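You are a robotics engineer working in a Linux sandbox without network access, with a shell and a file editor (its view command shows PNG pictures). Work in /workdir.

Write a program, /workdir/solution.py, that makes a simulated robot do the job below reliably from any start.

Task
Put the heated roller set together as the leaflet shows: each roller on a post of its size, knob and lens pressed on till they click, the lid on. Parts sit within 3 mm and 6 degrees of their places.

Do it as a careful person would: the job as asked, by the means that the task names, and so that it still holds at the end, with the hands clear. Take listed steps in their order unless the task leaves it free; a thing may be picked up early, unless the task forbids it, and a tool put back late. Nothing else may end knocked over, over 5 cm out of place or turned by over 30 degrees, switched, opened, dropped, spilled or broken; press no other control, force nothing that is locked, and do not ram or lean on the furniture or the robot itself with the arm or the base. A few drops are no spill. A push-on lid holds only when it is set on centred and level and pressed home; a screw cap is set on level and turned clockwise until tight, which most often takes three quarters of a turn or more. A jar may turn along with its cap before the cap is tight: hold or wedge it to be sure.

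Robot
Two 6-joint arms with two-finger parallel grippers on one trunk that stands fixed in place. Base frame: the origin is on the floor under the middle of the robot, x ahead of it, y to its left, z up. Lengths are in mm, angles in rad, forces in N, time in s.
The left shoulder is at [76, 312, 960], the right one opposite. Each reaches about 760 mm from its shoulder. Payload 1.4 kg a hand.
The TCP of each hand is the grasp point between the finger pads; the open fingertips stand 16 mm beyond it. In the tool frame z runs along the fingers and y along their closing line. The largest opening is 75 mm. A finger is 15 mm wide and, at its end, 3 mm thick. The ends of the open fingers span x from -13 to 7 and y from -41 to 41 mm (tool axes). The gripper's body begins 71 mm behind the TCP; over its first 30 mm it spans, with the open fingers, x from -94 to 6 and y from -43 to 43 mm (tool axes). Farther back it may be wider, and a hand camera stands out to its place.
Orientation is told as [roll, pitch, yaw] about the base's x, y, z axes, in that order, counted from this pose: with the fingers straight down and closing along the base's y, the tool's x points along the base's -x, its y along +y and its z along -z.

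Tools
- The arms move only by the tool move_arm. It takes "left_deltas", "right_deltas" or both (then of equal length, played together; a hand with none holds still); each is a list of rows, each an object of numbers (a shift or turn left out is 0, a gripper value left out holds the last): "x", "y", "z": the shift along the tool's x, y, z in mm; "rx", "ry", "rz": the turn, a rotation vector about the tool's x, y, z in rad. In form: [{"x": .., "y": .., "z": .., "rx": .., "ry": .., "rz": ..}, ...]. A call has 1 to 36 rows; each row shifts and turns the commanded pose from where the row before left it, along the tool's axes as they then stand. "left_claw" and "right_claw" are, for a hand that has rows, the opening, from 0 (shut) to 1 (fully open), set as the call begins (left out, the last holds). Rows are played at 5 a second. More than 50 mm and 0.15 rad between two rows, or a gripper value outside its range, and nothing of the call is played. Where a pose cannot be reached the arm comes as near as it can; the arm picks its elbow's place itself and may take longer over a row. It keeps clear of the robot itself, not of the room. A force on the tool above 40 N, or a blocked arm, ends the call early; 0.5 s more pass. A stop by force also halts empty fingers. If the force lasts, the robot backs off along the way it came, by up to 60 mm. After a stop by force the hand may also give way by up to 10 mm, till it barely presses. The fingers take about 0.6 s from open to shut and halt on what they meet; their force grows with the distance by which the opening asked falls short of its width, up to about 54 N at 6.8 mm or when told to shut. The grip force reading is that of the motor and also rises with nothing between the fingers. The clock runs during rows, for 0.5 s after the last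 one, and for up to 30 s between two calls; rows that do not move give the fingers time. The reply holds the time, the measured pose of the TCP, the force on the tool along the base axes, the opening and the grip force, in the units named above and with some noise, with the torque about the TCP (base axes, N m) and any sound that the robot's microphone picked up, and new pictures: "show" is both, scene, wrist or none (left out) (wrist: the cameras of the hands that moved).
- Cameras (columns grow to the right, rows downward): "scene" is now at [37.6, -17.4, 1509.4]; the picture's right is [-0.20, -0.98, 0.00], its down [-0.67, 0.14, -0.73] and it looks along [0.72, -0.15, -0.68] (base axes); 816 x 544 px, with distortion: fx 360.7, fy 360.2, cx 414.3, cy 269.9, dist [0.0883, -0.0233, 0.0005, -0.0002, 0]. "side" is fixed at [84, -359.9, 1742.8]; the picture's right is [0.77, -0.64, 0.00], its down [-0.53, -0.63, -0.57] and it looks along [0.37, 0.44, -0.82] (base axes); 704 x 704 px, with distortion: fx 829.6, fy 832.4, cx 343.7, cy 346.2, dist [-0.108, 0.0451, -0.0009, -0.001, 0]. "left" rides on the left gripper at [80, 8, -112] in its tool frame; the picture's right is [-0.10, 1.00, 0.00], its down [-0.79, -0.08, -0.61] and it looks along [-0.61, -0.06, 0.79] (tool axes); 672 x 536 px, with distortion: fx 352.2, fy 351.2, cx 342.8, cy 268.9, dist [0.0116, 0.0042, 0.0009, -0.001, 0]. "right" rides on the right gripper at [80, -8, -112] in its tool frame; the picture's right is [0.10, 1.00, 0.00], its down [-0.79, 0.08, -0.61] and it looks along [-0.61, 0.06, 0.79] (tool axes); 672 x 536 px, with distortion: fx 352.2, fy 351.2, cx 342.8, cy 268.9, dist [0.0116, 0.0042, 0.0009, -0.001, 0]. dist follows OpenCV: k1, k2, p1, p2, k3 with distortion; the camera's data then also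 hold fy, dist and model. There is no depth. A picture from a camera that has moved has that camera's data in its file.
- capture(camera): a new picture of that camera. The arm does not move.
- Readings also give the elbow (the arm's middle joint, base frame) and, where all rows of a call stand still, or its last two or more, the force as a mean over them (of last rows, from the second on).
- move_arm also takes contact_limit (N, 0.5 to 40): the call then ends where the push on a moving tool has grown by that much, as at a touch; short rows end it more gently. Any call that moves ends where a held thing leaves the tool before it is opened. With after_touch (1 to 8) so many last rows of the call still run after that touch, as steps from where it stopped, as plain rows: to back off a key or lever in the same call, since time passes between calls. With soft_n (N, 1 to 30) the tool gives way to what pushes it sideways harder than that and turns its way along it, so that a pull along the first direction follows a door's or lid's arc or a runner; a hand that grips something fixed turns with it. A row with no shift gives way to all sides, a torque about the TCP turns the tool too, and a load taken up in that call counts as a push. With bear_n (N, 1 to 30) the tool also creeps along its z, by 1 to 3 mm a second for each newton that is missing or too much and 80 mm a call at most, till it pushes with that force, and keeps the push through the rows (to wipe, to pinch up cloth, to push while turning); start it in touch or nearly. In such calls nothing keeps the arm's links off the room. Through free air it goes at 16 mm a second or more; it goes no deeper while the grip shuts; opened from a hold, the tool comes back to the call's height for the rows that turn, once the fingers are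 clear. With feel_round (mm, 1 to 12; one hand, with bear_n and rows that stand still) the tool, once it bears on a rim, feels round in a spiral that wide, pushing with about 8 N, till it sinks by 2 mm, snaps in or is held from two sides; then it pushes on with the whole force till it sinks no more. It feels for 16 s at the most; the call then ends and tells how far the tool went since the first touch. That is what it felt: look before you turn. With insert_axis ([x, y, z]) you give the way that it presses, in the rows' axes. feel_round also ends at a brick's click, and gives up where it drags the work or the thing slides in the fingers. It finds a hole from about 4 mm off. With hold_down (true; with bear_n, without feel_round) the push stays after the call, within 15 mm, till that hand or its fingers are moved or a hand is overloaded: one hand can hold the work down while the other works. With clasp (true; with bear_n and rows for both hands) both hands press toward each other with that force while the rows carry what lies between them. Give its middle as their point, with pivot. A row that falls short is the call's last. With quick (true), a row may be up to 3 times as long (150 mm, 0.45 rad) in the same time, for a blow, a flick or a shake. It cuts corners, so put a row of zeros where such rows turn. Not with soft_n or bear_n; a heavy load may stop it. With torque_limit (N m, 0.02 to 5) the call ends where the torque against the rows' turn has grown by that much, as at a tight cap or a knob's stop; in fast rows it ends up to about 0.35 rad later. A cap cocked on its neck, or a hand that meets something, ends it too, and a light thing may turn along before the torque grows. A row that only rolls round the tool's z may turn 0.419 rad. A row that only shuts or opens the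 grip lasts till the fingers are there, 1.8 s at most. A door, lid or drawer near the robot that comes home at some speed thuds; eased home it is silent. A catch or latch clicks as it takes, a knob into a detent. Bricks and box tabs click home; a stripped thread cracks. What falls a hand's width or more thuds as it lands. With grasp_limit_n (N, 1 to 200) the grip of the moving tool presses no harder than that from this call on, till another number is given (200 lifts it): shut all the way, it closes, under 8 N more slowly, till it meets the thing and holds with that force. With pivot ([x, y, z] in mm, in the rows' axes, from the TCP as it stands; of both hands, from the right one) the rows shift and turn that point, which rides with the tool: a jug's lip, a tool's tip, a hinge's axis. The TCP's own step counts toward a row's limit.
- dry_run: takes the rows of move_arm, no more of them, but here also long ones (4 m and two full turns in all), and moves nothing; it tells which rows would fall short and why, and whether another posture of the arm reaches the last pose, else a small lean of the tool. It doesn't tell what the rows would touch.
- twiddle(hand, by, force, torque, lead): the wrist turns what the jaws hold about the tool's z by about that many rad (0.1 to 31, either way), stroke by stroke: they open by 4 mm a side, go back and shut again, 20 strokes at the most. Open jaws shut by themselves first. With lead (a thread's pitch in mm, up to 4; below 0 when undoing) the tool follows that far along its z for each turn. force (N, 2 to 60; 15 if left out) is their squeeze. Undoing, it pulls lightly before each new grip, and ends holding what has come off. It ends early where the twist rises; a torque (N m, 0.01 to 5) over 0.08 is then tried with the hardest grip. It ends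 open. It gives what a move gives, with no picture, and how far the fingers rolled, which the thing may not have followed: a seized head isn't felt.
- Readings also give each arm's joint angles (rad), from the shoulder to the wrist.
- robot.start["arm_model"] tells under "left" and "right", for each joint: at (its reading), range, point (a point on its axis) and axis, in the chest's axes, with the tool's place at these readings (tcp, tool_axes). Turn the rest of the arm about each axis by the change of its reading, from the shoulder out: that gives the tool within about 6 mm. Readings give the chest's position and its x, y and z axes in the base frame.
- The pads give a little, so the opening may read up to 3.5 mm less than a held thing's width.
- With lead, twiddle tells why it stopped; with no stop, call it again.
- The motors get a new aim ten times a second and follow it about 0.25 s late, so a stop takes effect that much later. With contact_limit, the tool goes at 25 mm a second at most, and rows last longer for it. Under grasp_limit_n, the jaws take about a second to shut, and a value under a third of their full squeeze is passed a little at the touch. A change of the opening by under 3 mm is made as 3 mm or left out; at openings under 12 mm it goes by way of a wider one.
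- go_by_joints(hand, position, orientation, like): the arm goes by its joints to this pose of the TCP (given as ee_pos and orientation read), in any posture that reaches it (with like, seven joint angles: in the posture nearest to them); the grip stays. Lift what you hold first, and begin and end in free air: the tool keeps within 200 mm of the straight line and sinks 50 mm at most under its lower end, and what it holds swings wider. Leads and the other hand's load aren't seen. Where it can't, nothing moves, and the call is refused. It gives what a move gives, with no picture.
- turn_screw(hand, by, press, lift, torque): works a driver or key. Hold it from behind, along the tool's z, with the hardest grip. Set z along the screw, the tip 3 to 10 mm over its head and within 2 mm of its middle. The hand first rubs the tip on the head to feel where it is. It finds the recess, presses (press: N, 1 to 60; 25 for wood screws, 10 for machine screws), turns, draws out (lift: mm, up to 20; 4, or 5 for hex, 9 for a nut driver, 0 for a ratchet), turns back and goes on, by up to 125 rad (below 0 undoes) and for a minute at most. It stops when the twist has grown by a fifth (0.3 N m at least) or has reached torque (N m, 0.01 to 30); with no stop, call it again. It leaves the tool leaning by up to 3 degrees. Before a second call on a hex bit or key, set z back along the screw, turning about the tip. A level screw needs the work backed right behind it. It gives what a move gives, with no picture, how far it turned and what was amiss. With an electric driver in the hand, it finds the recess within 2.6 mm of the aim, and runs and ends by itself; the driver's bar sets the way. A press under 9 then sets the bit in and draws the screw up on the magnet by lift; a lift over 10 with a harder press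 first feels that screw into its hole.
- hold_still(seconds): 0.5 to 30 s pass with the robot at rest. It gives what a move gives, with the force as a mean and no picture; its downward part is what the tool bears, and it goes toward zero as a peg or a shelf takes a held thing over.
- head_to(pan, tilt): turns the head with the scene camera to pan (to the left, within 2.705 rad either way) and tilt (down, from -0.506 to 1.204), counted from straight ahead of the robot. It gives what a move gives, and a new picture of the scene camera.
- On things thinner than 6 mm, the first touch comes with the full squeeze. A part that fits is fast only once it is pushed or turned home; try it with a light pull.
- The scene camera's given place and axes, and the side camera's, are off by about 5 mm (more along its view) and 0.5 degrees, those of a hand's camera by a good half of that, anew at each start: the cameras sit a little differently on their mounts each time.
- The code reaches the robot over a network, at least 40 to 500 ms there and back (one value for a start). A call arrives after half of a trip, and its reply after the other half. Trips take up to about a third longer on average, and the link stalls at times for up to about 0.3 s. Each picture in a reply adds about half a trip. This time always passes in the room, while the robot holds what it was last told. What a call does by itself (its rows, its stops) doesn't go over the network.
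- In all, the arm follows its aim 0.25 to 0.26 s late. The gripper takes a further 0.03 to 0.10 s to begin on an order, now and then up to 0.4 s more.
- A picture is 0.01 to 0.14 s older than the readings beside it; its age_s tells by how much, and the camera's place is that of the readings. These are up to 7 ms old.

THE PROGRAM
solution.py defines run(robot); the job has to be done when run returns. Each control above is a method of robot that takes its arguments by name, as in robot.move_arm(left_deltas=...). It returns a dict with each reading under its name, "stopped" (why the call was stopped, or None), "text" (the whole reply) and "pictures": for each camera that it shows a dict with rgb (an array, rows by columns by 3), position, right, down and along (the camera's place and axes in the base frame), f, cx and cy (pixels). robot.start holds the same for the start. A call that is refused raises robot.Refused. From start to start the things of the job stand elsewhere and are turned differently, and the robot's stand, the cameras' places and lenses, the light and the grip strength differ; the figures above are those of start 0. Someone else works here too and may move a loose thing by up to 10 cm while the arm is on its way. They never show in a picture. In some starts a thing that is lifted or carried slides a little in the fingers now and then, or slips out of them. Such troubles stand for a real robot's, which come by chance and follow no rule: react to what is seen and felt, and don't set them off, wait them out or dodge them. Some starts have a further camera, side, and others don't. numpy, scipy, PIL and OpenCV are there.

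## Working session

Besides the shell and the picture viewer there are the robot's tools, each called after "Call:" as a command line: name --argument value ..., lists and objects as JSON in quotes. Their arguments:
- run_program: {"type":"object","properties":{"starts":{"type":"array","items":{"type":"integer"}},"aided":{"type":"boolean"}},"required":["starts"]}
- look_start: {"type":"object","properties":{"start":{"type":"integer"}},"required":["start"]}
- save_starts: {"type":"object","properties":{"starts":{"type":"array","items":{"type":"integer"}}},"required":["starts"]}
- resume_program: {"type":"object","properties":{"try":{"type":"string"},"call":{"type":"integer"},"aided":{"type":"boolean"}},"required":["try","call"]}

Start 0 reads:
clock: 0.0
left_ee_pos: [255.7, 472.9, 975.9]
left_orientation: [0.005, 0.003, 0.011]
left_force: [0.2, -0.2, 0.8]
left_ft_torque: [-0.01, 0.0, 0.01]
left_opening: 74.9
left_grasp_force: 0.1
left_joint angles: [-0.623, 0.089, 0.0, 1.749, 1.304, 1.578, -0.613]
left_elbow: [96.1, 325.0, 1223.2]
right_ee_pos: [270.5, -454.2, 1020.3]
right_orientation: [-0.014, 0.003, -0.012]
right_force: [0.0, -0.4, 0.2]
right_ft_torque: [0.02, -0.01, 0.03]
right_opening: 74.9
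right_grasp_force: 0.0
right_joint angles: [-0.538, 0.105, 0.0, 1.555, 1.478, 1.585, -0.527]
right_elbow: [101.0, -324.1, 1222.9]
chest position: [0.2, 0.0, 960.3]
chest axes: [[1.0, -0.0004, 0.0], [0.0004, 1.0, 0.0], [0.0, 0.0, 1.0]]
head pan, tilt: [-0.206, 0.75]
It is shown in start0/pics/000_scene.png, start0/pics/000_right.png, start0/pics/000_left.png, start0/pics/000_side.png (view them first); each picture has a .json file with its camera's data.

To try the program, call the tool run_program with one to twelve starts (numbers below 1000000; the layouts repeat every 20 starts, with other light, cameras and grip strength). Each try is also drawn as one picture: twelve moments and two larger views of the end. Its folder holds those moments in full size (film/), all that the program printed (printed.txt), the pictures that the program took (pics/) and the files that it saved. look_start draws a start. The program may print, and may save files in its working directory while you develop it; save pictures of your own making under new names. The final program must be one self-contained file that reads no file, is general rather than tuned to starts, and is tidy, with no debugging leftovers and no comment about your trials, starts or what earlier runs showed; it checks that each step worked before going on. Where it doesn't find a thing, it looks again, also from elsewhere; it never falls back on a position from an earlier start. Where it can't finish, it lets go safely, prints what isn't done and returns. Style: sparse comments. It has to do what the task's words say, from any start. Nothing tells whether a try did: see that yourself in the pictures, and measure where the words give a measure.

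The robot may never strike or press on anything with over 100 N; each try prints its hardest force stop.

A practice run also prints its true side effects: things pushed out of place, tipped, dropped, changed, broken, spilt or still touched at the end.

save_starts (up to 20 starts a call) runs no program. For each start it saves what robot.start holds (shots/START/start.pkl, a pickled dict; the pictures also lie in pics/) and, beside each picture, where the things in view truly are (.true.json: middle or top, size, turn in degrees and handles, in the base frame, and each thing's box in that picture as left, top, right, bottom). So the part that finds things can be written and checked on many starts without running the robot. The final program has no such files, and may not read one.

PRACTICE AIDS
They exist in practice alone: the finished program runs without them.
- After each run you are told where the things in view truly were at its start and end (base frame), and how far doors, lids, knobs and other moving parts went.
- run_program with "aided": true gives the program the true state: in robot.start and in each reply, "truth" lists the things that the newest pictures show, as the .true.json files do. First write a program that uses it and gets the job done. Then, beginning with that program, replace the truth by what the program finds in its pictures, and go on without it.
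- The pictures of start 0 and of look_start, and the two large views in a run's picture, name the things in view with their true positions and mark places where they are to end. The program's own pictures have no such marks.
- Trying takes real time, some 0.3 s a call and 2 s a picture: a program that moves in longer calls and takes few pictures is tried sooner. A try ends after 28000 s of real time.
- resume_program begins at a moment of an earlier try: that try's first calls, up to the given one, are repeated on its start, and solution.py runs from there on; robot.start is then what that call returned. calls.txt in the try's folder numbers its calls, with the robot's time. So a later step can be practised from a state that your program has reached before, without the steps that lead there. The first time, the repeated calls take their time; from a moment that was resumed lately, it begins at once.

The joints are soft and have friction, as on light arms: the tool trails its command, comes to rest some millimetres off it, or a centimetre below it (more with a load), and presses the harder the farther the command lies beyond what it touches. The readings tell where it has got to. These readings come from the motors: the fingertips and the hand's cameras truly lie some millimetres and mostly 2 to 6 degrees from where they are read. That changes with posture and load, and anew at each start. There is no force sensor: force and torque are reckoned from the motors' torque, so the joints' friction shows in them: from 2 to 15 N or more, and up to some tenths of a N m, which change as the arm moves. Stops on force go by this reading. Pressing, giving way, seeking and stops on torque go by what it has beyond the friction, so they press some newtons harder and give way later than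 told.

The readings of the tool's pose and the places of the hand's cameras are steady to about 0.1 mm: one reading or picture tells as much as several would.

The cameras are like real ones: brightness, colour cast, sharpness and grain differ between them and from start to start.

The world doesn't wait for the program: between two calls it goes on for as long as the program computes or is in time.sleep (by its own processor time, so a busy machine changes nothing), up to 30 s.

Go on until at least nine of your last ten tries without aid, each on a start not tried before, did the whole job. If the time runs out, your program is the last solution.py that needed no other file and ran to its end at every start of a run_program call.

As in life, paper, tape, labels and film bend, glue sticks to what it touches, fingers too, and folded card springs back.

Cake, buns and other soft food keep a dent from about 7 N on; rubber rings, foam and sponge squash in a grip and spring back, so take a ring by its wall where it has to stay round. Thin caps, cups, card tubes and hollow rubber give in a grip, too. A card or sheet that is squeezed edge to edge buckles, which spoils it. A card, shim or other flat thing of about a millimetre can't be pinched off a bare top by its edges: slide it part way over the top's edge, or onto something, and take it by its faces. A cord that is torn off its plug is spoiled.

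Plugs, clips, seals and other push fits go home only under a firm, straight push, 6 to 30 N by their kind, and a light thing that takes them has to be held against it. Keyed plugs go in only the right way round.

```bash
cd /workdir; ls -laR . | head -50; cat start0/pics/*.json | head -150; nproc; free -g; python3 -c "import cv2, scipy, numpy; print(cv2.__version__, scipy.__version__, numpy.__version__)"; python3 --version; pip list 2>/dev/null
```

```text
.:
total 16
drwxr-xr-x  4 agent agent 4096 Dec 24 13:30 .
drwxr-xr-x 22 root  root  4096 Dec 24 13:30 ..
drwxr-xr-x  2 agent agent 4096 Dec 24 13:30 pics
drwxr-xr-x  3 agent agent 4096 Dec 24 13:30 start0

./pics:
total 8
drwxr-xr-x 2 agent agent 4096 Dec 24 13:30 .
drwxr-xr-x 4 agent agent 4096 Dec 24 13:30 ..

./start0:
total 12
drwxr-xr-x 3 agent agent 4096 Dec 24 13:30 .
drwxr-xr-x 4 agent agent 4096 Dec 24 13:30 ..
drwxr-xr-x 2 agent agent 4096 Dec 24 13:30 pics

./start0/pics:
total 2044
drwxr-xr-x 2 agent agent   4096 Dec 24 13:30 .
drwxr-xr-x 3 agent agent   4096 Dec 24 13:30 ..
-rw-r--r-- 1 agent agent    273 Jan  1  1970 000_left.json
-rw-r--r-- 1 agent agent 431309 Jan  1  1970 000_left.png
-rw-r--r-- 1 agent agent    275 Jan  1  1970 000_right.json
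-rw-r--r-- 1 agent agent 403587 Jan  1  1970 000_right.png
-rw-r--r-- 1 agent agent    275 Jan  1  1970 000_scene.json
-rw-r--r-- 1 agent agent 521113 Jan  1  1970 000_scene.png
-rw-r--r-- 1 agent agent    273 Jan  1  1970 000_side.json
-rw-r--r-- 1 agent agent 703675 Jan  1  1970 000_side.png
{"position": [175.8, 479.2, 1087.8], "right": [0.087, 0.9962, 0.0058], "down": [0.7908, -0.0726, 0.6078], "along": [0.6059, -0.0484, -0.7941], "f": 352.2, "cx": 342.8, "cy": 268.9, "fy": 351.2, "dist": [0.0116, 0.0042, 0.0009, -0.001, 0], "model": "radial", "age_s": 0.018}{"position": [191.0, -459.3, 1132.5], "right": [-0.0862, 0.9962, -0.0128], "down": [0.7907, 0.0762, 0.6075], "along": [0.6061, 0.0422, -0.7943], "f": 352.2, "cx": 342.8, "cy": 268.9, "fy": 351.2, "dist": [0.0116, 0.0042, 0.0009, -0.001, 0], "model": "radial", "age_s": 0.021}{"position": [37.6, -17.4, 1509.4], "right": [-0.2045, -0.9789, 0.0], "down": [-0.6681, 0.1396, -0.7308], "along": [0.7154, -0.1494, -0.6826], "f": 360.7, "cx": 414.3, "cy": 269.9, "fy": 360.2, "dist": [0.0883, -0.0233, 0.0005, -0.0002, 0], "model": "radial", "age_s": 0.026}{"position": [84.0, -359.9, 1742.8], "right": [0.7659, -0.6429, 0.0], "down": [-0.5269, -0.6277, -0.573], "along": [0.3684, 0.4388, -0.8196], "f": 829.6, "cx": 343.7, "cy": 346.2, "fy": 832.4, "dist": [-0.108, 0.0451, -0.0009, -0.001, 0], "model": "radial", "age_s": 0.073}2
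               total        used        free      shared  buff/cache   available
Mem:               3           0           3           0           0           3
Swap:              0           0           0
4.12.0 1.16.1 2.3.5
Python 3.13.15
```

View /workdir/start0/pics/000_scene.png

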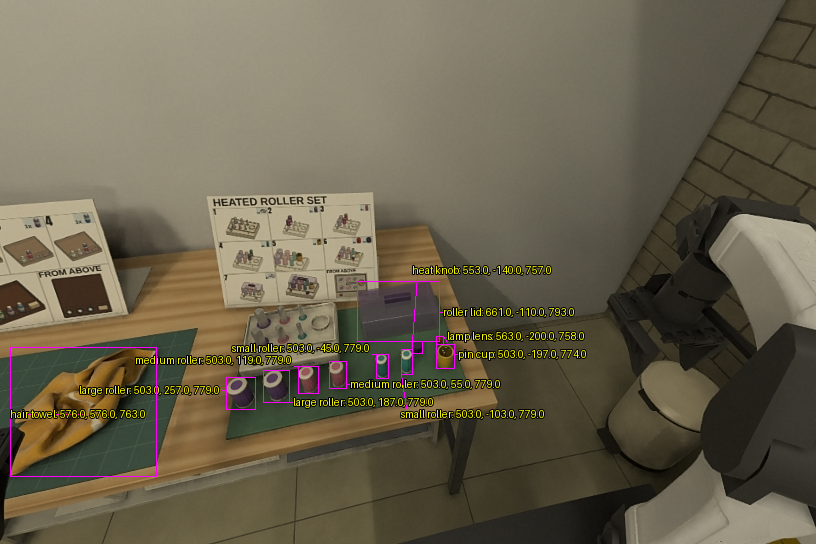

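View /workdir/start0/pics/000_side.png

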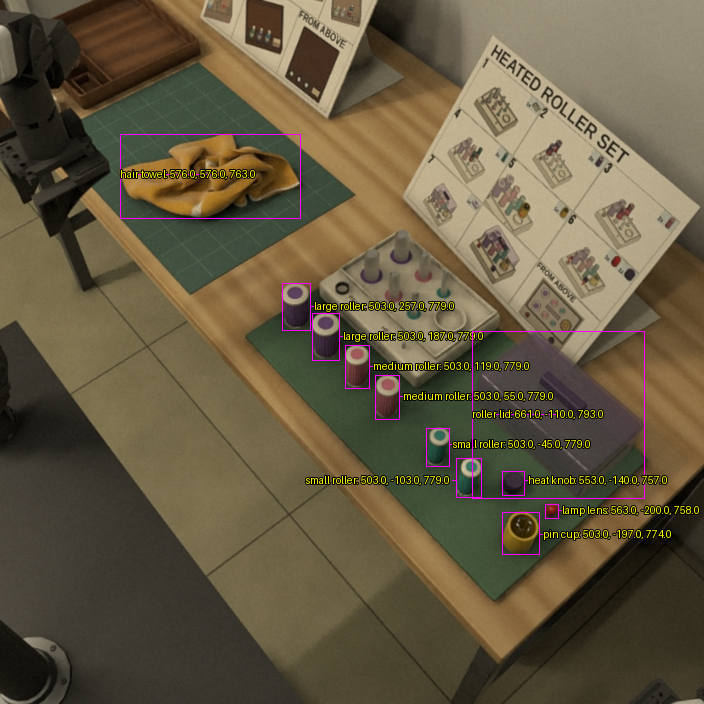

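View /workdir/start0/pics/000_left.png

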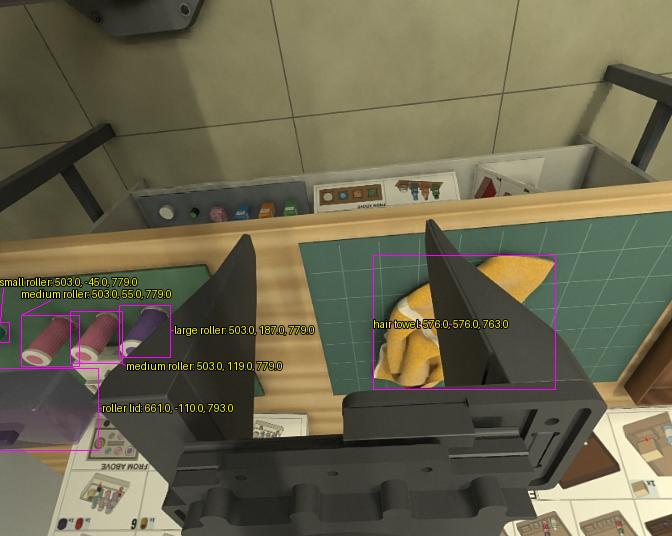

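View /workdir/start0/pics/000_right.png

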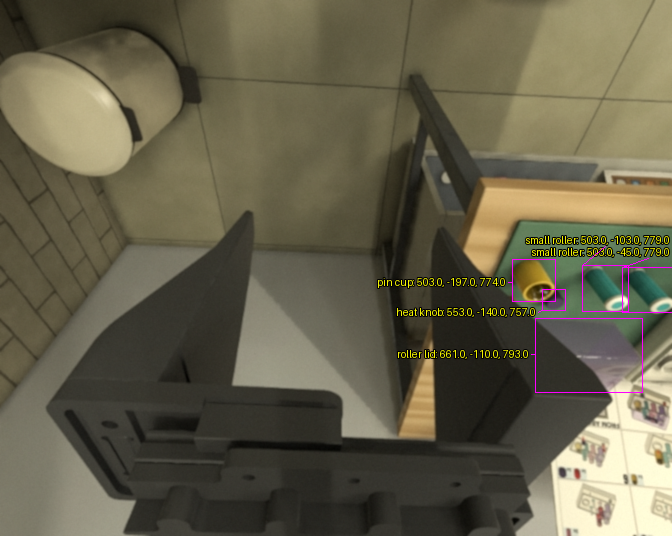

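Call:
save_starts --starts '[0,1,2,3,4,5,6,7,8,9,10,11,12,13,14,15,16,17,18,19]'

```text
shots/0: start.pkl, pics/000_scene.true.json, pics/000_right.true.json, pics/000_left.true.json, pics/000_side.true.json
shots/1: start.pkl, pics/000_scene.true.json, pics/000_right.true.json, pics/000_left.true.json, pics/000_side.true.json
shots/2: start.pkl, pics/000_scene.true.json, pics/000_right.true.json, pics/000_left.true.json, pics/000_side.true.json
shots/3: start.pkl, pics/000_scene.true.json, pics/000_right.true.json, pics/000_left.true.json, pics/000_side.true.json
shots/4: start.pkl, pics/000_scene.true.json, pics/000_right.true.json, pics/000_left.true.json, pics/000_side.true.json
shots/5: start.pkl, pics/000_scene.true.json, pics/000_right.true.json, pics/000_left.true.json, pics/000_side.true.json
shots/6: start.pkl, pics/000_scene.true.json, pics/000_right.true.json, pics/000_left.true.json, pics/000_side.true.json
shots/7: start.pkl, pics/000_scene.true.json, pics/000_right.true.json, pics/000_left.true.json, pics/000_side.true.json
shots/8: start.pkl, pics/000_scene.true.json, pics/000_right.true.json, pics/000_left.true.json, pics/000_side.true.json
shots/9: start.pkl, pics/000_scene.true.json, pics/000_right.true.json, pics/000_left.true.json, pics/000_side.true.json
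shots/10: start.pkl, pics/000_scene.true.json, pics/000_right.true.json, pics/000_left.true.json, pics/000_side.true.json
shots/11: start.pkl, pics/000_scene.true.json, pics/000_right.true.json, pics/000_left.true.json, pics/000_side.true.json
shots/12: start.pkl, pics/000_scene.true.json, pics/000_right.true.json, pics/000_left.true.json, pics/000_side.true.json
shots/13: start.pkl, pics/000_scene.true.json, pics/000_right.true.json, pics/000_left.true.json, pics/000_side.true.json
shots/14: start.pkl, pics/000_scene.true.json, pics/000_right.true.json, pics/000_left.true.json, pics/000_side.true.json
shots/15: start.pkl, pics/000_scene.true.json, pics/000_right.true.json, pics/000_left.true.json, pics/000_side.true.json
shots/16: start.pkl, pics/000_scene.true.json, pics/000_right.true.json, pics/000_left.true.json, pics/000_side.true.json
shots/17: start.pkl, pics/000_scene.true.json, pics/000_right.true.json, pics/000_left.true.json, pics/000_side.true.json
shots/18: start.pkl, pics/000_scene.true.json, pics/000_right.true.json, pics/000_left.true.json, pics/000_side.true.json
shots/19: start.pkl, pics/000_scene.true.json, pics/000_right.true.json, pics/000_left.true.json, pics/000_side.true.json
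```

```bash
cd /workdir; ls shots/0 shots/0/pics; cat shots/0/pics/000_scene.true.json; echo; python3 -c "
import pickle
d=pickle.load(open('shots/0/start.pkl','rb'))
for k,v in d.items():
    if k=='pictures':
        for c,p in v.items(): print(c,{a:(b if a!='rgb' else b.shape) for a,b in p.items()})
    else: print(k,':',v)
"
```

```text
shots/0:
pics
start.pkl

shots/0/pics:
000_left.json
000_left.png
000_left.true.json
000_right.json
000_right.png
000_right.true.json
000_scene.json
000_scene.png
000_scene.true.json
000_side.json
000_side.png
000_side.true.json
{"time_s": 0.0, "things": [{"name": "large roller", "centre": [503.0, 257.0, 779.0], "size": [38.0, 38.0, 63.0], "yaw": 180.0, "tilt": 0, "foot_top_z": [748.0, 811.0], "box": [226, 377, 255, 409]}, {"name": "large roller", "centre": [503.0, 187.0, 779.0], "size": [38.0, 38.0, 63.0], "yaw": 180.0, "tilt": 0, "foot_top_z": [748.0, 811.0], "box": [263, 370, 289, 402]}, {"name": "medium roller", "centre": [503.0, 119.0, 779.0], "size": [31.0, 31.0, 63.0], "yaw": 180.0, "tilt": 0, "foot_top_z": [748.0, 811.0], "box": [298, 366, 318, 393]}, {"name": "medium roller", "centre": [503.0, 55.0, 779.0], "size": [31.0, 31.0, 63.0], "yaw": 180.0, "tilt": 0, "foot_top_z": [748.0, 811.0], "box": [329, 361, 346, 388]}, {"name": "small roller", "centre": [503.0, -45.0, 779.0], "size": [25.0, 25.0, 63.0], "yaw": 180.0, "tilt": 0, "foot_top_z": [748.0, 811.0], "box": [376, 354, 388, 378]}, {"name": "small roller", "centre": [503.0, -103.0, 779.0], "size": [25.0, 25.0, 63.0], "yaw": 180.0, "tilt": 0, "foot_top_z": [748.0, 811.0], "box": [401, 349, 412, 374]}, {"name": "pin cup", "centre": [503.0, -197.0, 774.0], "size": [38.0, 38.0, 53.0], "yaw": 180.0, "tilt": 0, "foot_top_z": [748.0, 801.0], "box": [436, 344, 454, 368]}, {"name":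 "roller lid", "centre": [661.0, -110.0, 793.0], "size": [200.0, 114.0, 90.0], "yaw": -90.0, "tilt": 0, "foot_top_z": [748.0, 838.0], "box": [357, 281, 439, 341]}, {"name": "heat knob", "centre": [553.0, -140.0, 757.0], "size": [26.0, 26.0, 18.0], "yaw": 180.0, "tilt": 0, "foot_top_z": [748.0, 766.0], "box": [412, 341, 422, 353]}, {"name": "lamp lens", "centre": [563.0, -200.0, 758.0], "size": [14.0, 14.0, 20.0], "yaw": 180.0, "tilt": 0, "foot_top_z": [748.0, 767.0], "box": [436, 336, 443, 344]}, {"name": "hair towel", "centre": [576.0, 576.0, 763.0], "corners": [[682.0, 479.0, 748.0], [667.0, 660.0, 745.0], [465.0, 712.0, 745.0], [480.0, 556.0, 754.0]], "top_z": 810.0, "own_corners": [[556.0, 567.0, 745.0], [682.0, 479.0, 748.0], [667.0, 660.0, 745.0], [465.0, 712.0, 745.0]], "lies_open": 0.33, "box": [10, 347, 156, 476]}]}
stopped : None
text : clock: 0.0
left_ee_pos: [255.7, 472.9, 975.9]
left_orientation: [0.005, 0.003, 0.011]
left_force: [0.2, -0.2, 0.8]
left_ft_torque: [-0.01, 0.0, 0.01]
left_opening: 74.9
left_grasp_force: 0.1
left_joint angles: [-0.623, 0.089, 0.0, 1.749, 1.304, 1.578, -0.613]
left_elbow: [96.1, 325.0, 1223.2]
right_ee_pos: [270.5, -454.2, 1020.3]
right_orientation: [-0.014, 0.003, -0.012]
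right_force: [0.0, -0.4, 0.2]
right_ft_torque: [0.02, -0.01, 0.03]
right_opening: 74.9
right_grasp_force: 0.0
right_joint angles: [-0.538, 0.105, 0.0, 1.555, 1.478, 1.585, -0.527]
right_elbow: [101.0, -324.1, 1222.9]
chest position: [0.2, 0.0, 960.3]
chest axes: [[1.0, -0.0004, 0.0], [0.0004, 1.0, 0.0], [0.0, 0.0, 1.0]]
head pan, tilt: [-0.206, 0.75]
clock : 0.0
left_ee_pos : [255.7, 472.9, 975.9]
left_orientation : [0.005, 0.003, 0.011]
left_force : [0.2, -0.2, 0.8]
left_ft_torque : [-0.01, 0.0, 0.01]
left_opening : 74.9
left_grasp_force : 0.1
left_joint angles : [-0.623, 0.089, 0.0, 1.749, 1.304, 1.578, -0.613]
left_elbow : [96.1, 325.0, 1223.2]
right_ee_pos : [270.5, -454.2, 1020.3]
right_orientation : [-0.014, 0.003, -0.012]
right_force : [0.0, -0.4, 0.2]
right_ft_torque : [0.02, -0.01, 0.03]
right_opening : 74.9
right_grasp_force : 0.0
right_joint angles : [-0.538, 0.105, 0.0, 1.555, 1.478, 1.585, -0.527]
right_elbow : [101.0, -324.1, 1222.9]
chest position : [0.2, 0.0, 960.3]
chest axes : [[1.0, -0.0004, 0.0], [0.0004, 1.0, 0.0], [0.0, 0.0, 1.0]]
head pan, tilt : [-0.206, 0.75]
scene {'position': array([  37.6,  -17.4, 1509.4]), 'right': array([-0.2045, -0.9789,  0.    ]), 'down': array([-0.6681,  0.1396, -0.7308]), 'along': array([ 0.7154, -0.1494, -0.6826]), 'f': 360.7, 'cx': 414.3, 'cy': 269.9, 'fy': 360.2, 'dist': array([ 0.0883, -0.0233,  0.0005, -0.0002,  0.    ]), 'model': 'radial', 'age_s': 0.026, 'rgb': (544, 816, 3)}
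right {'position': array([ 191. , -459.3, 1132.5]), 'right': array([-0.0862,  0.9962, -0.0128]), 'down': array([0.7907, 0.0762, 0.6075]), 'along': array([ 0.6061,  0.0422, -0.7943]), 'f': 352.2, 'cx': 342.8, 'cy': 268.9, 'fy': 351.2, 'dist': array([ 0.0116,  0.0042,  0.0009, -0.001 ,  0.    ]), 'model': 'radial', 'age_s': 0.021, 'rgb': (536, 672, 3)}
left {'position': array([ 175.8,  479.2, 1087.8]), 'right': array([0.087 , 0.9962, 0.0058]), 'down': array([ 0.7908, -0.0726,  0.6078]), 'along': array([ 0.6059, -0.0484, -0.7941]), 'f': 352.2, 'cx': 342.8, 'cy': 268.9, 'fy': 351.2, 'dist': array([ 0.0116,  0.0042,  0.0009, -0.001 ,  0.    ]), 'model': 'radial', 'age_s': 0.018, 'rgb': (536, 672, 3)}
side {'position': array([  84. , -359.9, 1742.8]), 'right': array([ 0.7659, -0.6429,  0.    ]), 'down': array([-0.5269, -0.6277, -0.573 ]), 'along': array([ 0.3684,  0.4388, -0.8196]), 'f': 829.6, 'cx': 343.7, 'cy': 346.2, 'fy': 832.4, 'dist': array([-0.108 ,  0.0451, -0.0009, -0.001 ,  0.    ]), 'model': 'radial', 'age_s': 0.073, 'rgb': (704, 704, 3)}
arm_model : {'left': {'at': [-0.62308, 0.08936, 0.0, 1.74882, 1.30341, 1.57813, -0.61226], 'range': [[-2.58309, 3.01942], [-1.53589, 2.05949], [0.0, 0.0], [0.03491, 3.05433], [-1.53589, 1.53589], [0.03491, 3.10669], [-2.05949, 2.05949]], 'point': [[60.0, 300.0, -40.9], [76.3, 311.6, 0.0], [76.3, 311.6, 0.0], [95.4, 325.4, 262.9], [300.2, 472.5, 256.1], [332.2, 495.6, 182.1], [300.0, 472.7, 146.8]], 'axis': [[0.0, 0.0, -1.0], [-0.5835, 0.8121, 0.0], [0.0, 0.0, 0.0], [-0.5835, 0.8121, 0.0], [-0.5835, 0.8121, 0.0], [0.8121, 0.5835, 0.0], [0.0043, -0.006, 1.0]], 'slides': [False, False, False, False, False, False, False], 'tcp': [255.4, 473.1, 16.0], 'tool_axes': [[-0.9999, -0.0107, 0.0042], [-0.0107, 0.9999, 0.006], [-0.0043, 0.006, -1.0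]]}, 'right': {'at': [-0.53756, 0.10489, 0.0, 1.55544, 1.47777, 1.58458, -0.52639], 'range': [[-2.58309, 3.01942], [-1.53589, 2.05949], [0.0, 0.0], [0.03491, 3.05433], [-1.53589, 1.53589], [0.03491, 3.10669], [-2.05949, 2.05949]], 'point': [[60.0, -300.0, -40.9], [77.2, -310.2, 0.0], [77.2, -310.2, 0.0], [100.9, -324.4, 262.5], [315.2, -452.1, 300.4], [349.3, -472.4, 226.5], [315.2, -452.7, 191.1]], 'axis': [[0.0, 0.0, 1.0], [0.512, 0.859, 0.0], [0.0, 0.0, 0.0], [0.512, 0.859, 0.0], [0.512, 0.859, 0.0], [-0.859, 0.512, -0.0034], [-0.0042, -0.0136, -0.9999]], 'slides': [False, False, False, False, False, False, False], 'tcp': [270.7, -454.0, 60.3], 'tool_axes': [[-0.9999, 0.0112, 0.004], [0.0112, 0.9998, -0.0137], [-0.0042, -0.0136, -0.9999]]}}
```

```bash
cd /workdir; python3 -c "
import pickle,json,glob
for s in range(20):
    d=pickle.load(open(f'shots/{s}/start.pkl','rb'))
    print(s,list(d['pictures']),d['left_ee_pos'],d['right_ee_pos'],d['chest position'],d['head pan, tilt'], d['pictures']['scene']['f'], d['pictures']['left']['f'],d['pictures']['scene']['rgb'].shape,d['pictures']['left']['rgb'].shape)
"
```

```text
0 ['scene', 'right', 'left', 'side'] [255.7, 472.9, 975.9] [270.5, -454.2, 1020.3] [0.2, 0.0, 960.3] [-0.206, 0.75] 360.7 352.2 (544, 816, 3) (536, 672, 3)
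1 ['scene', 'right', 'left', 'side'] [294.8, 155.4, 1007.4] [271.9, -452.0, 1024.3] [-0.1, -0.2, 960.0] [-0.047, 0.953] 408.0 352.2 (544, 816, 3) (536, 672, 3)
2 ['scene', 'right', 'left', 'side'] [255.0, 470.7, 1030.1] [269.5, -453.2, 976.9] [0.1, 0.0, 960.0] [0.408, 0.782] 295.6 352.2 (544, 816, 3) (536, 672, 3)
3 ['scene', 'right', 'left', 'side'] [253.8, 471.9, 975.0] [268.2, -451.4, 974.6] [-0.2, 0.0, 960.1] [-0.012, 0.941] 296.0 352.2 (544, 816, 3) (536, 672, 3)
4 ['scene', 'right', 'left', 'side'] [254.8, 472.7, 975.5] [267.9, -453.4, 976.7] [-0.0, 0.0, 960.0] [0.262, 0.892] 389.5 352.2 (544, 816, 3) (536, 672, 3)
5 ['scene', 'right', 'left', 'side'] [336.8, 207.6, 978.3] [270.0, -453.9, 976.3] [-0.0, 0.2, 960.1] [0.14, 0.953] 420.6 352.2 (544, 816, 3) (536, 672, 3)
6 ['scene', 'right', 'left', 'side'] [254.8, 472.7, 976.1] [267.7, -450.5, 975.2] [0.1, 0.2, 960.0] [-0.072, 0.855] 403.2 352.2 (544, 816, 3) (536, 672, 3)
7 ['scene', 'right', 'left', 'side'] [253.7, 470.3, 1025.3] [268.1, -452.3, 974.1] [0.0, -0.0, 960.1] [0.002, 0.944] 296.6 352.2 (544, 816, 3) (536, 672, 3)
8 ['scene', 'right', 'left', 'side'] [256.3, 472.6, 977.5] [268.0, -451.3, 974.8] [0.1, -0.1, 959.8] [-0.265, 0.97] 336.3 352.2 (544, 816, 3) (536, 672, 3)
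9 ['scene', 'right', 'left', 'side'] [284.0, 174.7, 1030.7] [270.2, -453.3, 976.5] [-0.1, 0.1, 960.0] [0.321, 0.89] 373.1 352.2 (544, 816, 3) (536, 672, 3)
10 ['scene', 'right', 'left', 'side'] [291.0, 165.2, 978.7] [269.5, -451.3, 1003.8] [-0.1, 0.2, 960.0] [0.003, 0.915] 355.4 352.2 (544, 816, 3) (536, 672, 3)
11 ['scene', 'right', 'left', 'side'] [292.0, 160.4, 1009.5] [270.2, -452.9, 1017.1] [-0.0, 0.2, 960.0] [0.038, 0.906] 325.6 352.2 (544, 816, 3) (536, 672, 3)
12 ['scene', 'right', 'left', 'side'] [251.8, 470.2, 975.4] [271.8, -455.2, 976.0] [-0.1, -0.0, 960.1] [-0.234, 1.045] 371.2 352.2 (544, 816, 3) (536, 672, 3)
13 ['scene', 'right', 'left', 'side'] [254.2, 471.6, 975.9] [271.5, -454.6, 976.2] [-0.2, 0.1, 960.2] [-0.164, 1.119] 309.4 352.2 (544, 816, 3) (536, 672, 3)
14 ['scene', 'right', 'left', 'side'] [255.0, 472.2, 1002.0] [270.1, -452.5, 1018.6] [-0.1, 0.0, 960.0] [-0.051, 0.773] 394.9 352.2 (544, 816, 3) (536, 672, 3)
15 ['scene', 'right', 'left', 'side'] [254.0, 471.0, 1008.0] [270.2, -452.1, 976.8] [-0.0, -0.1, 960.0] [0.099, 0.867] 387.8 352.2 (544, 816, 3) (536, 672, 3)
16 ['scene', 'right', 'left', 'side'] [339.0, 199.7, 978.7] [268.4, -452.1, 976.0] [-0.0, 0.1, 960.0] [-0.129, 0.833] 383.4 352.2 (544, 816, 3) (536, 672, 3)
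17 ['scene', 'right', 'left', 'side'] [294.4, 158.9, 977.8] [268.4, -451.7, 999.5] [0.1, 0.0, 960.0] [0.141, 0.892] 356.0 352.2 (544, 816, 3) (536, 672, 3)
18 ['scene', 'right', 'left', 'side'] [253.5, 470.8, 976.6] [270.8, -453.6, 1025.5] [0.1, 0.0, 959.9] [-0.117, 0.915] 402.3 352.2 (544, 816, 3) (536, 672, 3)
19 ['scene', 'right', 'left', 'side'] [293.5, 160.5, 978.4] [270.8, -452.5, 977.4] [-0.0, 0.2, 960.0] [-0.077, 0.948] 327.4 352.2 (544, 816, 3) (536, 672, 3)
```

```bash
cd /workdir; mkdir -p v; python3 -c "
import pickle,json,glob,cv2,numpy as np
for cam in ['scene','side']:
  for g in range(0,20,4):
    ims=[]
    for s in range(g,g+4):
        d=pickle.load(open(f'shots/{s}/start.pkl','rb'))
        im=d['pictures'][cam]['rgb'][:,:,::-1].copy()
        cv2.putText(im,str(s),(10,30),0,1,(0,0,255),2)
        ims.append(im)
    cv2.imwrite(f'v/{cam}_{g}.jpg',np.vstack([np.hstack(ims[:2]),np.hstack(ims[2:])]),[1,92])
for s in range(20):
    T={}
    for c in ['scene','side','left','right']:
        for t in json.load(open(f'shots/{s}/pics/000_{c}.true.json'))['things']:
            T[(t['name'],tuple(t['centre']))]=t
    print(s,'; '.join(f\"{k[0].replace(' roller','').replace('roller ','')} {[int(x) for x in k[1]]} {t.get('yaw')}\" for k,t in T.items()))
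"
```

```text
0 large [503, 257, 779] 180.0; large [503, 187, 779] 180.0; medium [503, 119, 779] 180.0; medium [503, 55, 779] 180.0; small [503, -45, 779] 180.0; small [503, -103, 779] 180.0; pin cup [503, -197, 774] 180.0; lid [661, -110, 793] -90.0; heat knob [553, -140, 757] 180.0; lamp lens [563, -200, 758] 180.0; hair towel [576, 576, 763] None
1 large [503, 257, 779] 180.0; large [503, 187, 779] 180.0; medium [503, 119, 779] 180.0; medium [503, 55, 779] 180.0; small [503, -45, 779] 180.0; small [503, -103, 779] 180.0; pin cup [503, -197, 774] 180.0; lid [661, -110, 793] -90.0; heat knob [553, -140, 757] 180.0; lamp lens [563, -200, 758] 180.0; green work board [575, 25, 744] -90.0; heater [638, 160, 791] -90.0
2 large [503, 257, 779] 180.0; large [503, 187, 779] 180.0; medium [503, 119, 779] 180.0; medium [503, 55, 779] 180.0; small [503, -45, 779] 180.0; small [503, -103, 779] 180.0; pin cup [503, -197, 774] 180.0; lid [661, -110, 793] -90.0; heat knob [553, -140, 757] 180.0; lamp lens [563, -200, 758] 180.0; hair towel [576, 576, 763] None
3 large [503, 257, 779] 180.0; large [503, 187, 779] 180.0; medium [503, 119, 779] 180.0; medium [503, 55, 779] 180.0; small [503, -45, 779] 180.0; small [503, -103, 779] 180.0; pin cup [503, -197, 774] 180.0; lid [661, -110, 793] -90.0; heat knob [553, -140, 757] 180.0; lamp lens [563, -200, 758] 180.0; hair towel [576, 576, 763] None
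4 large [503, 257, 779] 180.0; large [503, 187, 779] 180.0; medium [503, 119, 779] 180.0; medium [503, 55, 779] 180.0; small [503, -45, 779] 180.0; small [503, -103, 779] 180.0; pin cup [503, -197, 774] 180.0; lid [661, -110, 793] -90.0; heat knob [553, -140, 757] 180.0; lamp lens [563, -200, 758] 180.0; hair towel [576, 576, 763] None
5 large [503, 257, 779] 180.0; large [503, 187, 779] 180.0; medium [503, 119, 779] 180.0; medium [503, 55, 779] 180.0; small [503, -45, 779] 180.0; small [503, -103, 779] 180.0; pin cup [503, -197, 774] 180.0; lid [661, -110, 793] -90.0; heat knob [553, -140, 757] 180.0; lamp lens [563, -200, 758] 180.0; heater [638, 160, 791] -90.0; green work board [575, 25, 744] -90.0
6 large [503, 257, 779] 180.0; large [503, 187, 779] 180.0; medium [503, 119, 779] 180.0; medium [503, 55, 779] 180.0; small [503, -45, 779] 180.0; small [503, -103, 779] 180.0; pin cup [503, -197, 774] 180.0; lid [661, -110, 793] -90.0; heat knob [553, -140, 757] 180.0; lamp lens [563, -200, 758] 180.0; hair towel [576, 576, 763] None
7 large [503, 257, 779] 180.0; large [503, 187, 779] 180.0; medium [503, 119, 779] 180.0; medium [503, 55, 779] 180.0; small [503, -45, 779] 180.0; small [503, -103, 779] 180.0; pin cup [503, -197, 774] 180.0; lid [661, -110, 793] -90.0; heat knob [553, -140, 757] 180.0; lamp lens [563, -200, 758] 180.0; hair towel [576, 576, 763] None
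8 large [503, 257, 779] 180.0; large [503, 187, 779] 180.0; medium [503, 119, 779] 180.0; medium [503, 55, 779] 180.0; small [503, -45, 779] 180.0; small [503, -103, 779] 180.0; pin cup [503, -197, 774] 180.0; lid [661, -110, 793] -90.0; heat knob [553, -140, 757] 180.0; lamp lens [563, -200, 758] 180.0; hair towel [576, 576, 763] None
9 large [503, 257, 779] 180.0; large [503, 187, 779] 180.0; medium [503, 119, 779] 180.0; medium [503, 55, 779] 180.0; small [503, -45, 779] 180.0; small [503, -103, 779] 180.0; pin cup [503, -197, 774] 180.0; lid [661, -110, 793] -90.0; heat knob [553, -140, 757] 180.0; lamp lens [563, -200, 758] 180.0; green work board [575, 25, 744] -90.0; heater [638, 160, 791] -90.0
10 large [503, 257, 779] 180.0; large [503, 187, 779] 180.0; medium [503, 119, 779] 180.0; medium [503, 55, 779] 180.0; small [503, -45, 779] 180.0; small [503, -103, 779] 180.0; pin cup [503, -197, 774] 180.0; lid [661, -110, 793] -90.0; heat knob [553, -140, 757] 180.0; lamp lens [563, -200, 758] 180.0; green work board [575, 25, 744] -90.0; heater [638, 160, 791] -90.0
11 large [503, 257, 779] 180.0; large [503, 187, 779] 180.0; medium [503, 119, 779] 180.0; medium [503, 55, 779] 180.0; small [503, -45, 779] 180.0; small [503, -103, 779] 180.0; pin cup [503, -197, 774] 180.0; lid [661, -110, 793] -90.0; heat knob [553, -140, 757] 180.0; lamp lens [563, -200, 758] 180.0; green work board [575, 25, 744] -90.0; heater [638, 160, 791] -90.0
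12 large [503, 257, 779] 180.0; large [503, 187, 779] 180.0; medium [503, 119, 779] 180.0; medium [503, 55, 779] 180.0; small [503, -45, 779] 180.0; small [503, -103, 779] 180.0; pin cup [503, -197, 774] 180.0; lid [661, -110, 793] -90.0; heat knob [553, -140, 757] 180.0; lamp lens [563, -200, 758] 180.0; hair towel [576, 576, 763] None
13 large [503, 257, 779] 180.0; large [503, 187, 779] 180.0; medium [503, 119, 779] 180.0; medium [503, 55, 779] 180.0; small [503, -45, 779] 180.0; small [503, -103, 779] 180.0; pin cup [503, -197, 774] 180.0; lid [661, -110, 793] -90.0; heat knob [553, -140, 757] 180.0; lamp lens [563, -200, 758] 180.0; hair towel [576, 576, 763] None
14 large [503, 257, 779] 180.0; large [503, 187, 779] 180.0; medium [503, 119, 779] 180.0; medium [503, 55, 779] 180.0; small [503, -45, 779] 180.0; small [503, -103, 779] 180.0; pin cup [503, -197, 774] 180.0; lid [661, -110, 793] -90.0; heat knob [553, -140, 757] 180.0; lamp lens [563, -200, 758] 180.0; hair towel [576, 576, 763] None
15 large [503, 257, 779] 180.0; large [503, 187, 779] 180.0; medium [503, 119, 779] 180.0; medium [503, 55, 779] 180.0; small [503, -45, 779] 180.0; small [503, -103, 779] 180.0; pin cup [503, -197, 774] 180.0; lid [661, -110, 793] -90.0; heat knob [553, -140, 757] 180.0; lamp lens [563, -200, 758] 180.0; hair towel [576, 576, 763] None
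16 large [503, 257, 779] 180.0; large [503, 187, 779] 180.0; medium [503, 119, 779] 180.0; medium [503, 55, 779] 180.0; small [503, -45, 779] 180.0; small [503, -103, 779] 180.0; pin cup [503, -197, 774] 180.0; lid [661, -110, 793] -90.0; heat knob [553, -140, 757] 180.0; lamp lens [563, -200, 758] 180.0; heater [638, 160, 791] -90.0; green work board [575, 25, 744] -90.0
17 large [503, 257, 779] 180.0; large [503, 187, 779] 180.0; medium [503, 119, 779] 180.0; medium [503, 55, 779] 180.0; small [503, -45, 779] 180.0; small [503, -103, 779] 180.0; pin cup [503, -197, 774] 180.0; lid [661, -110, 793] -90.0; heat knob [553, -140, 757] 180.0; lamp lens [563, -200, 758] 180.0; green work board [575, 25, 744] -90.0; heater [638, 160, 791] -90.0
18 large [503, 257, 779] 180.0; large [503, 187, 779] 180.0; medium [503, 119, 779] 180.0; medium [503, 55, 779] 180.0; small [503, -45, 779] 180.0; small [503, -103, 779] 180.0; pin cup [503, -197, 774] 180.0; lid [661, -110, 793] -90.0; heat knob [553, -140, 757] 180.0; lamp lens [563, -200, 758] 180.0; hair towel [576, 576, 763] None
19 large [503, 257, 779] 180.0; large [503, 187, 779] 180.0; medium [503, 119, 779] 180.0; medium [503, 55, 779] 180.0; small [503, -45, 779] 180.0; small [503, -103, 779] 180.0; pin cup [503, -197, 774] 180.0; lid [661, -110, 793] -90.0; heat knob [553, -140, 757] 180.0; lamp lens [563, -200, 758] 180.0; green work board [575, 25, 744] -90.0; heater [638, 160, 791] -90.0
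```

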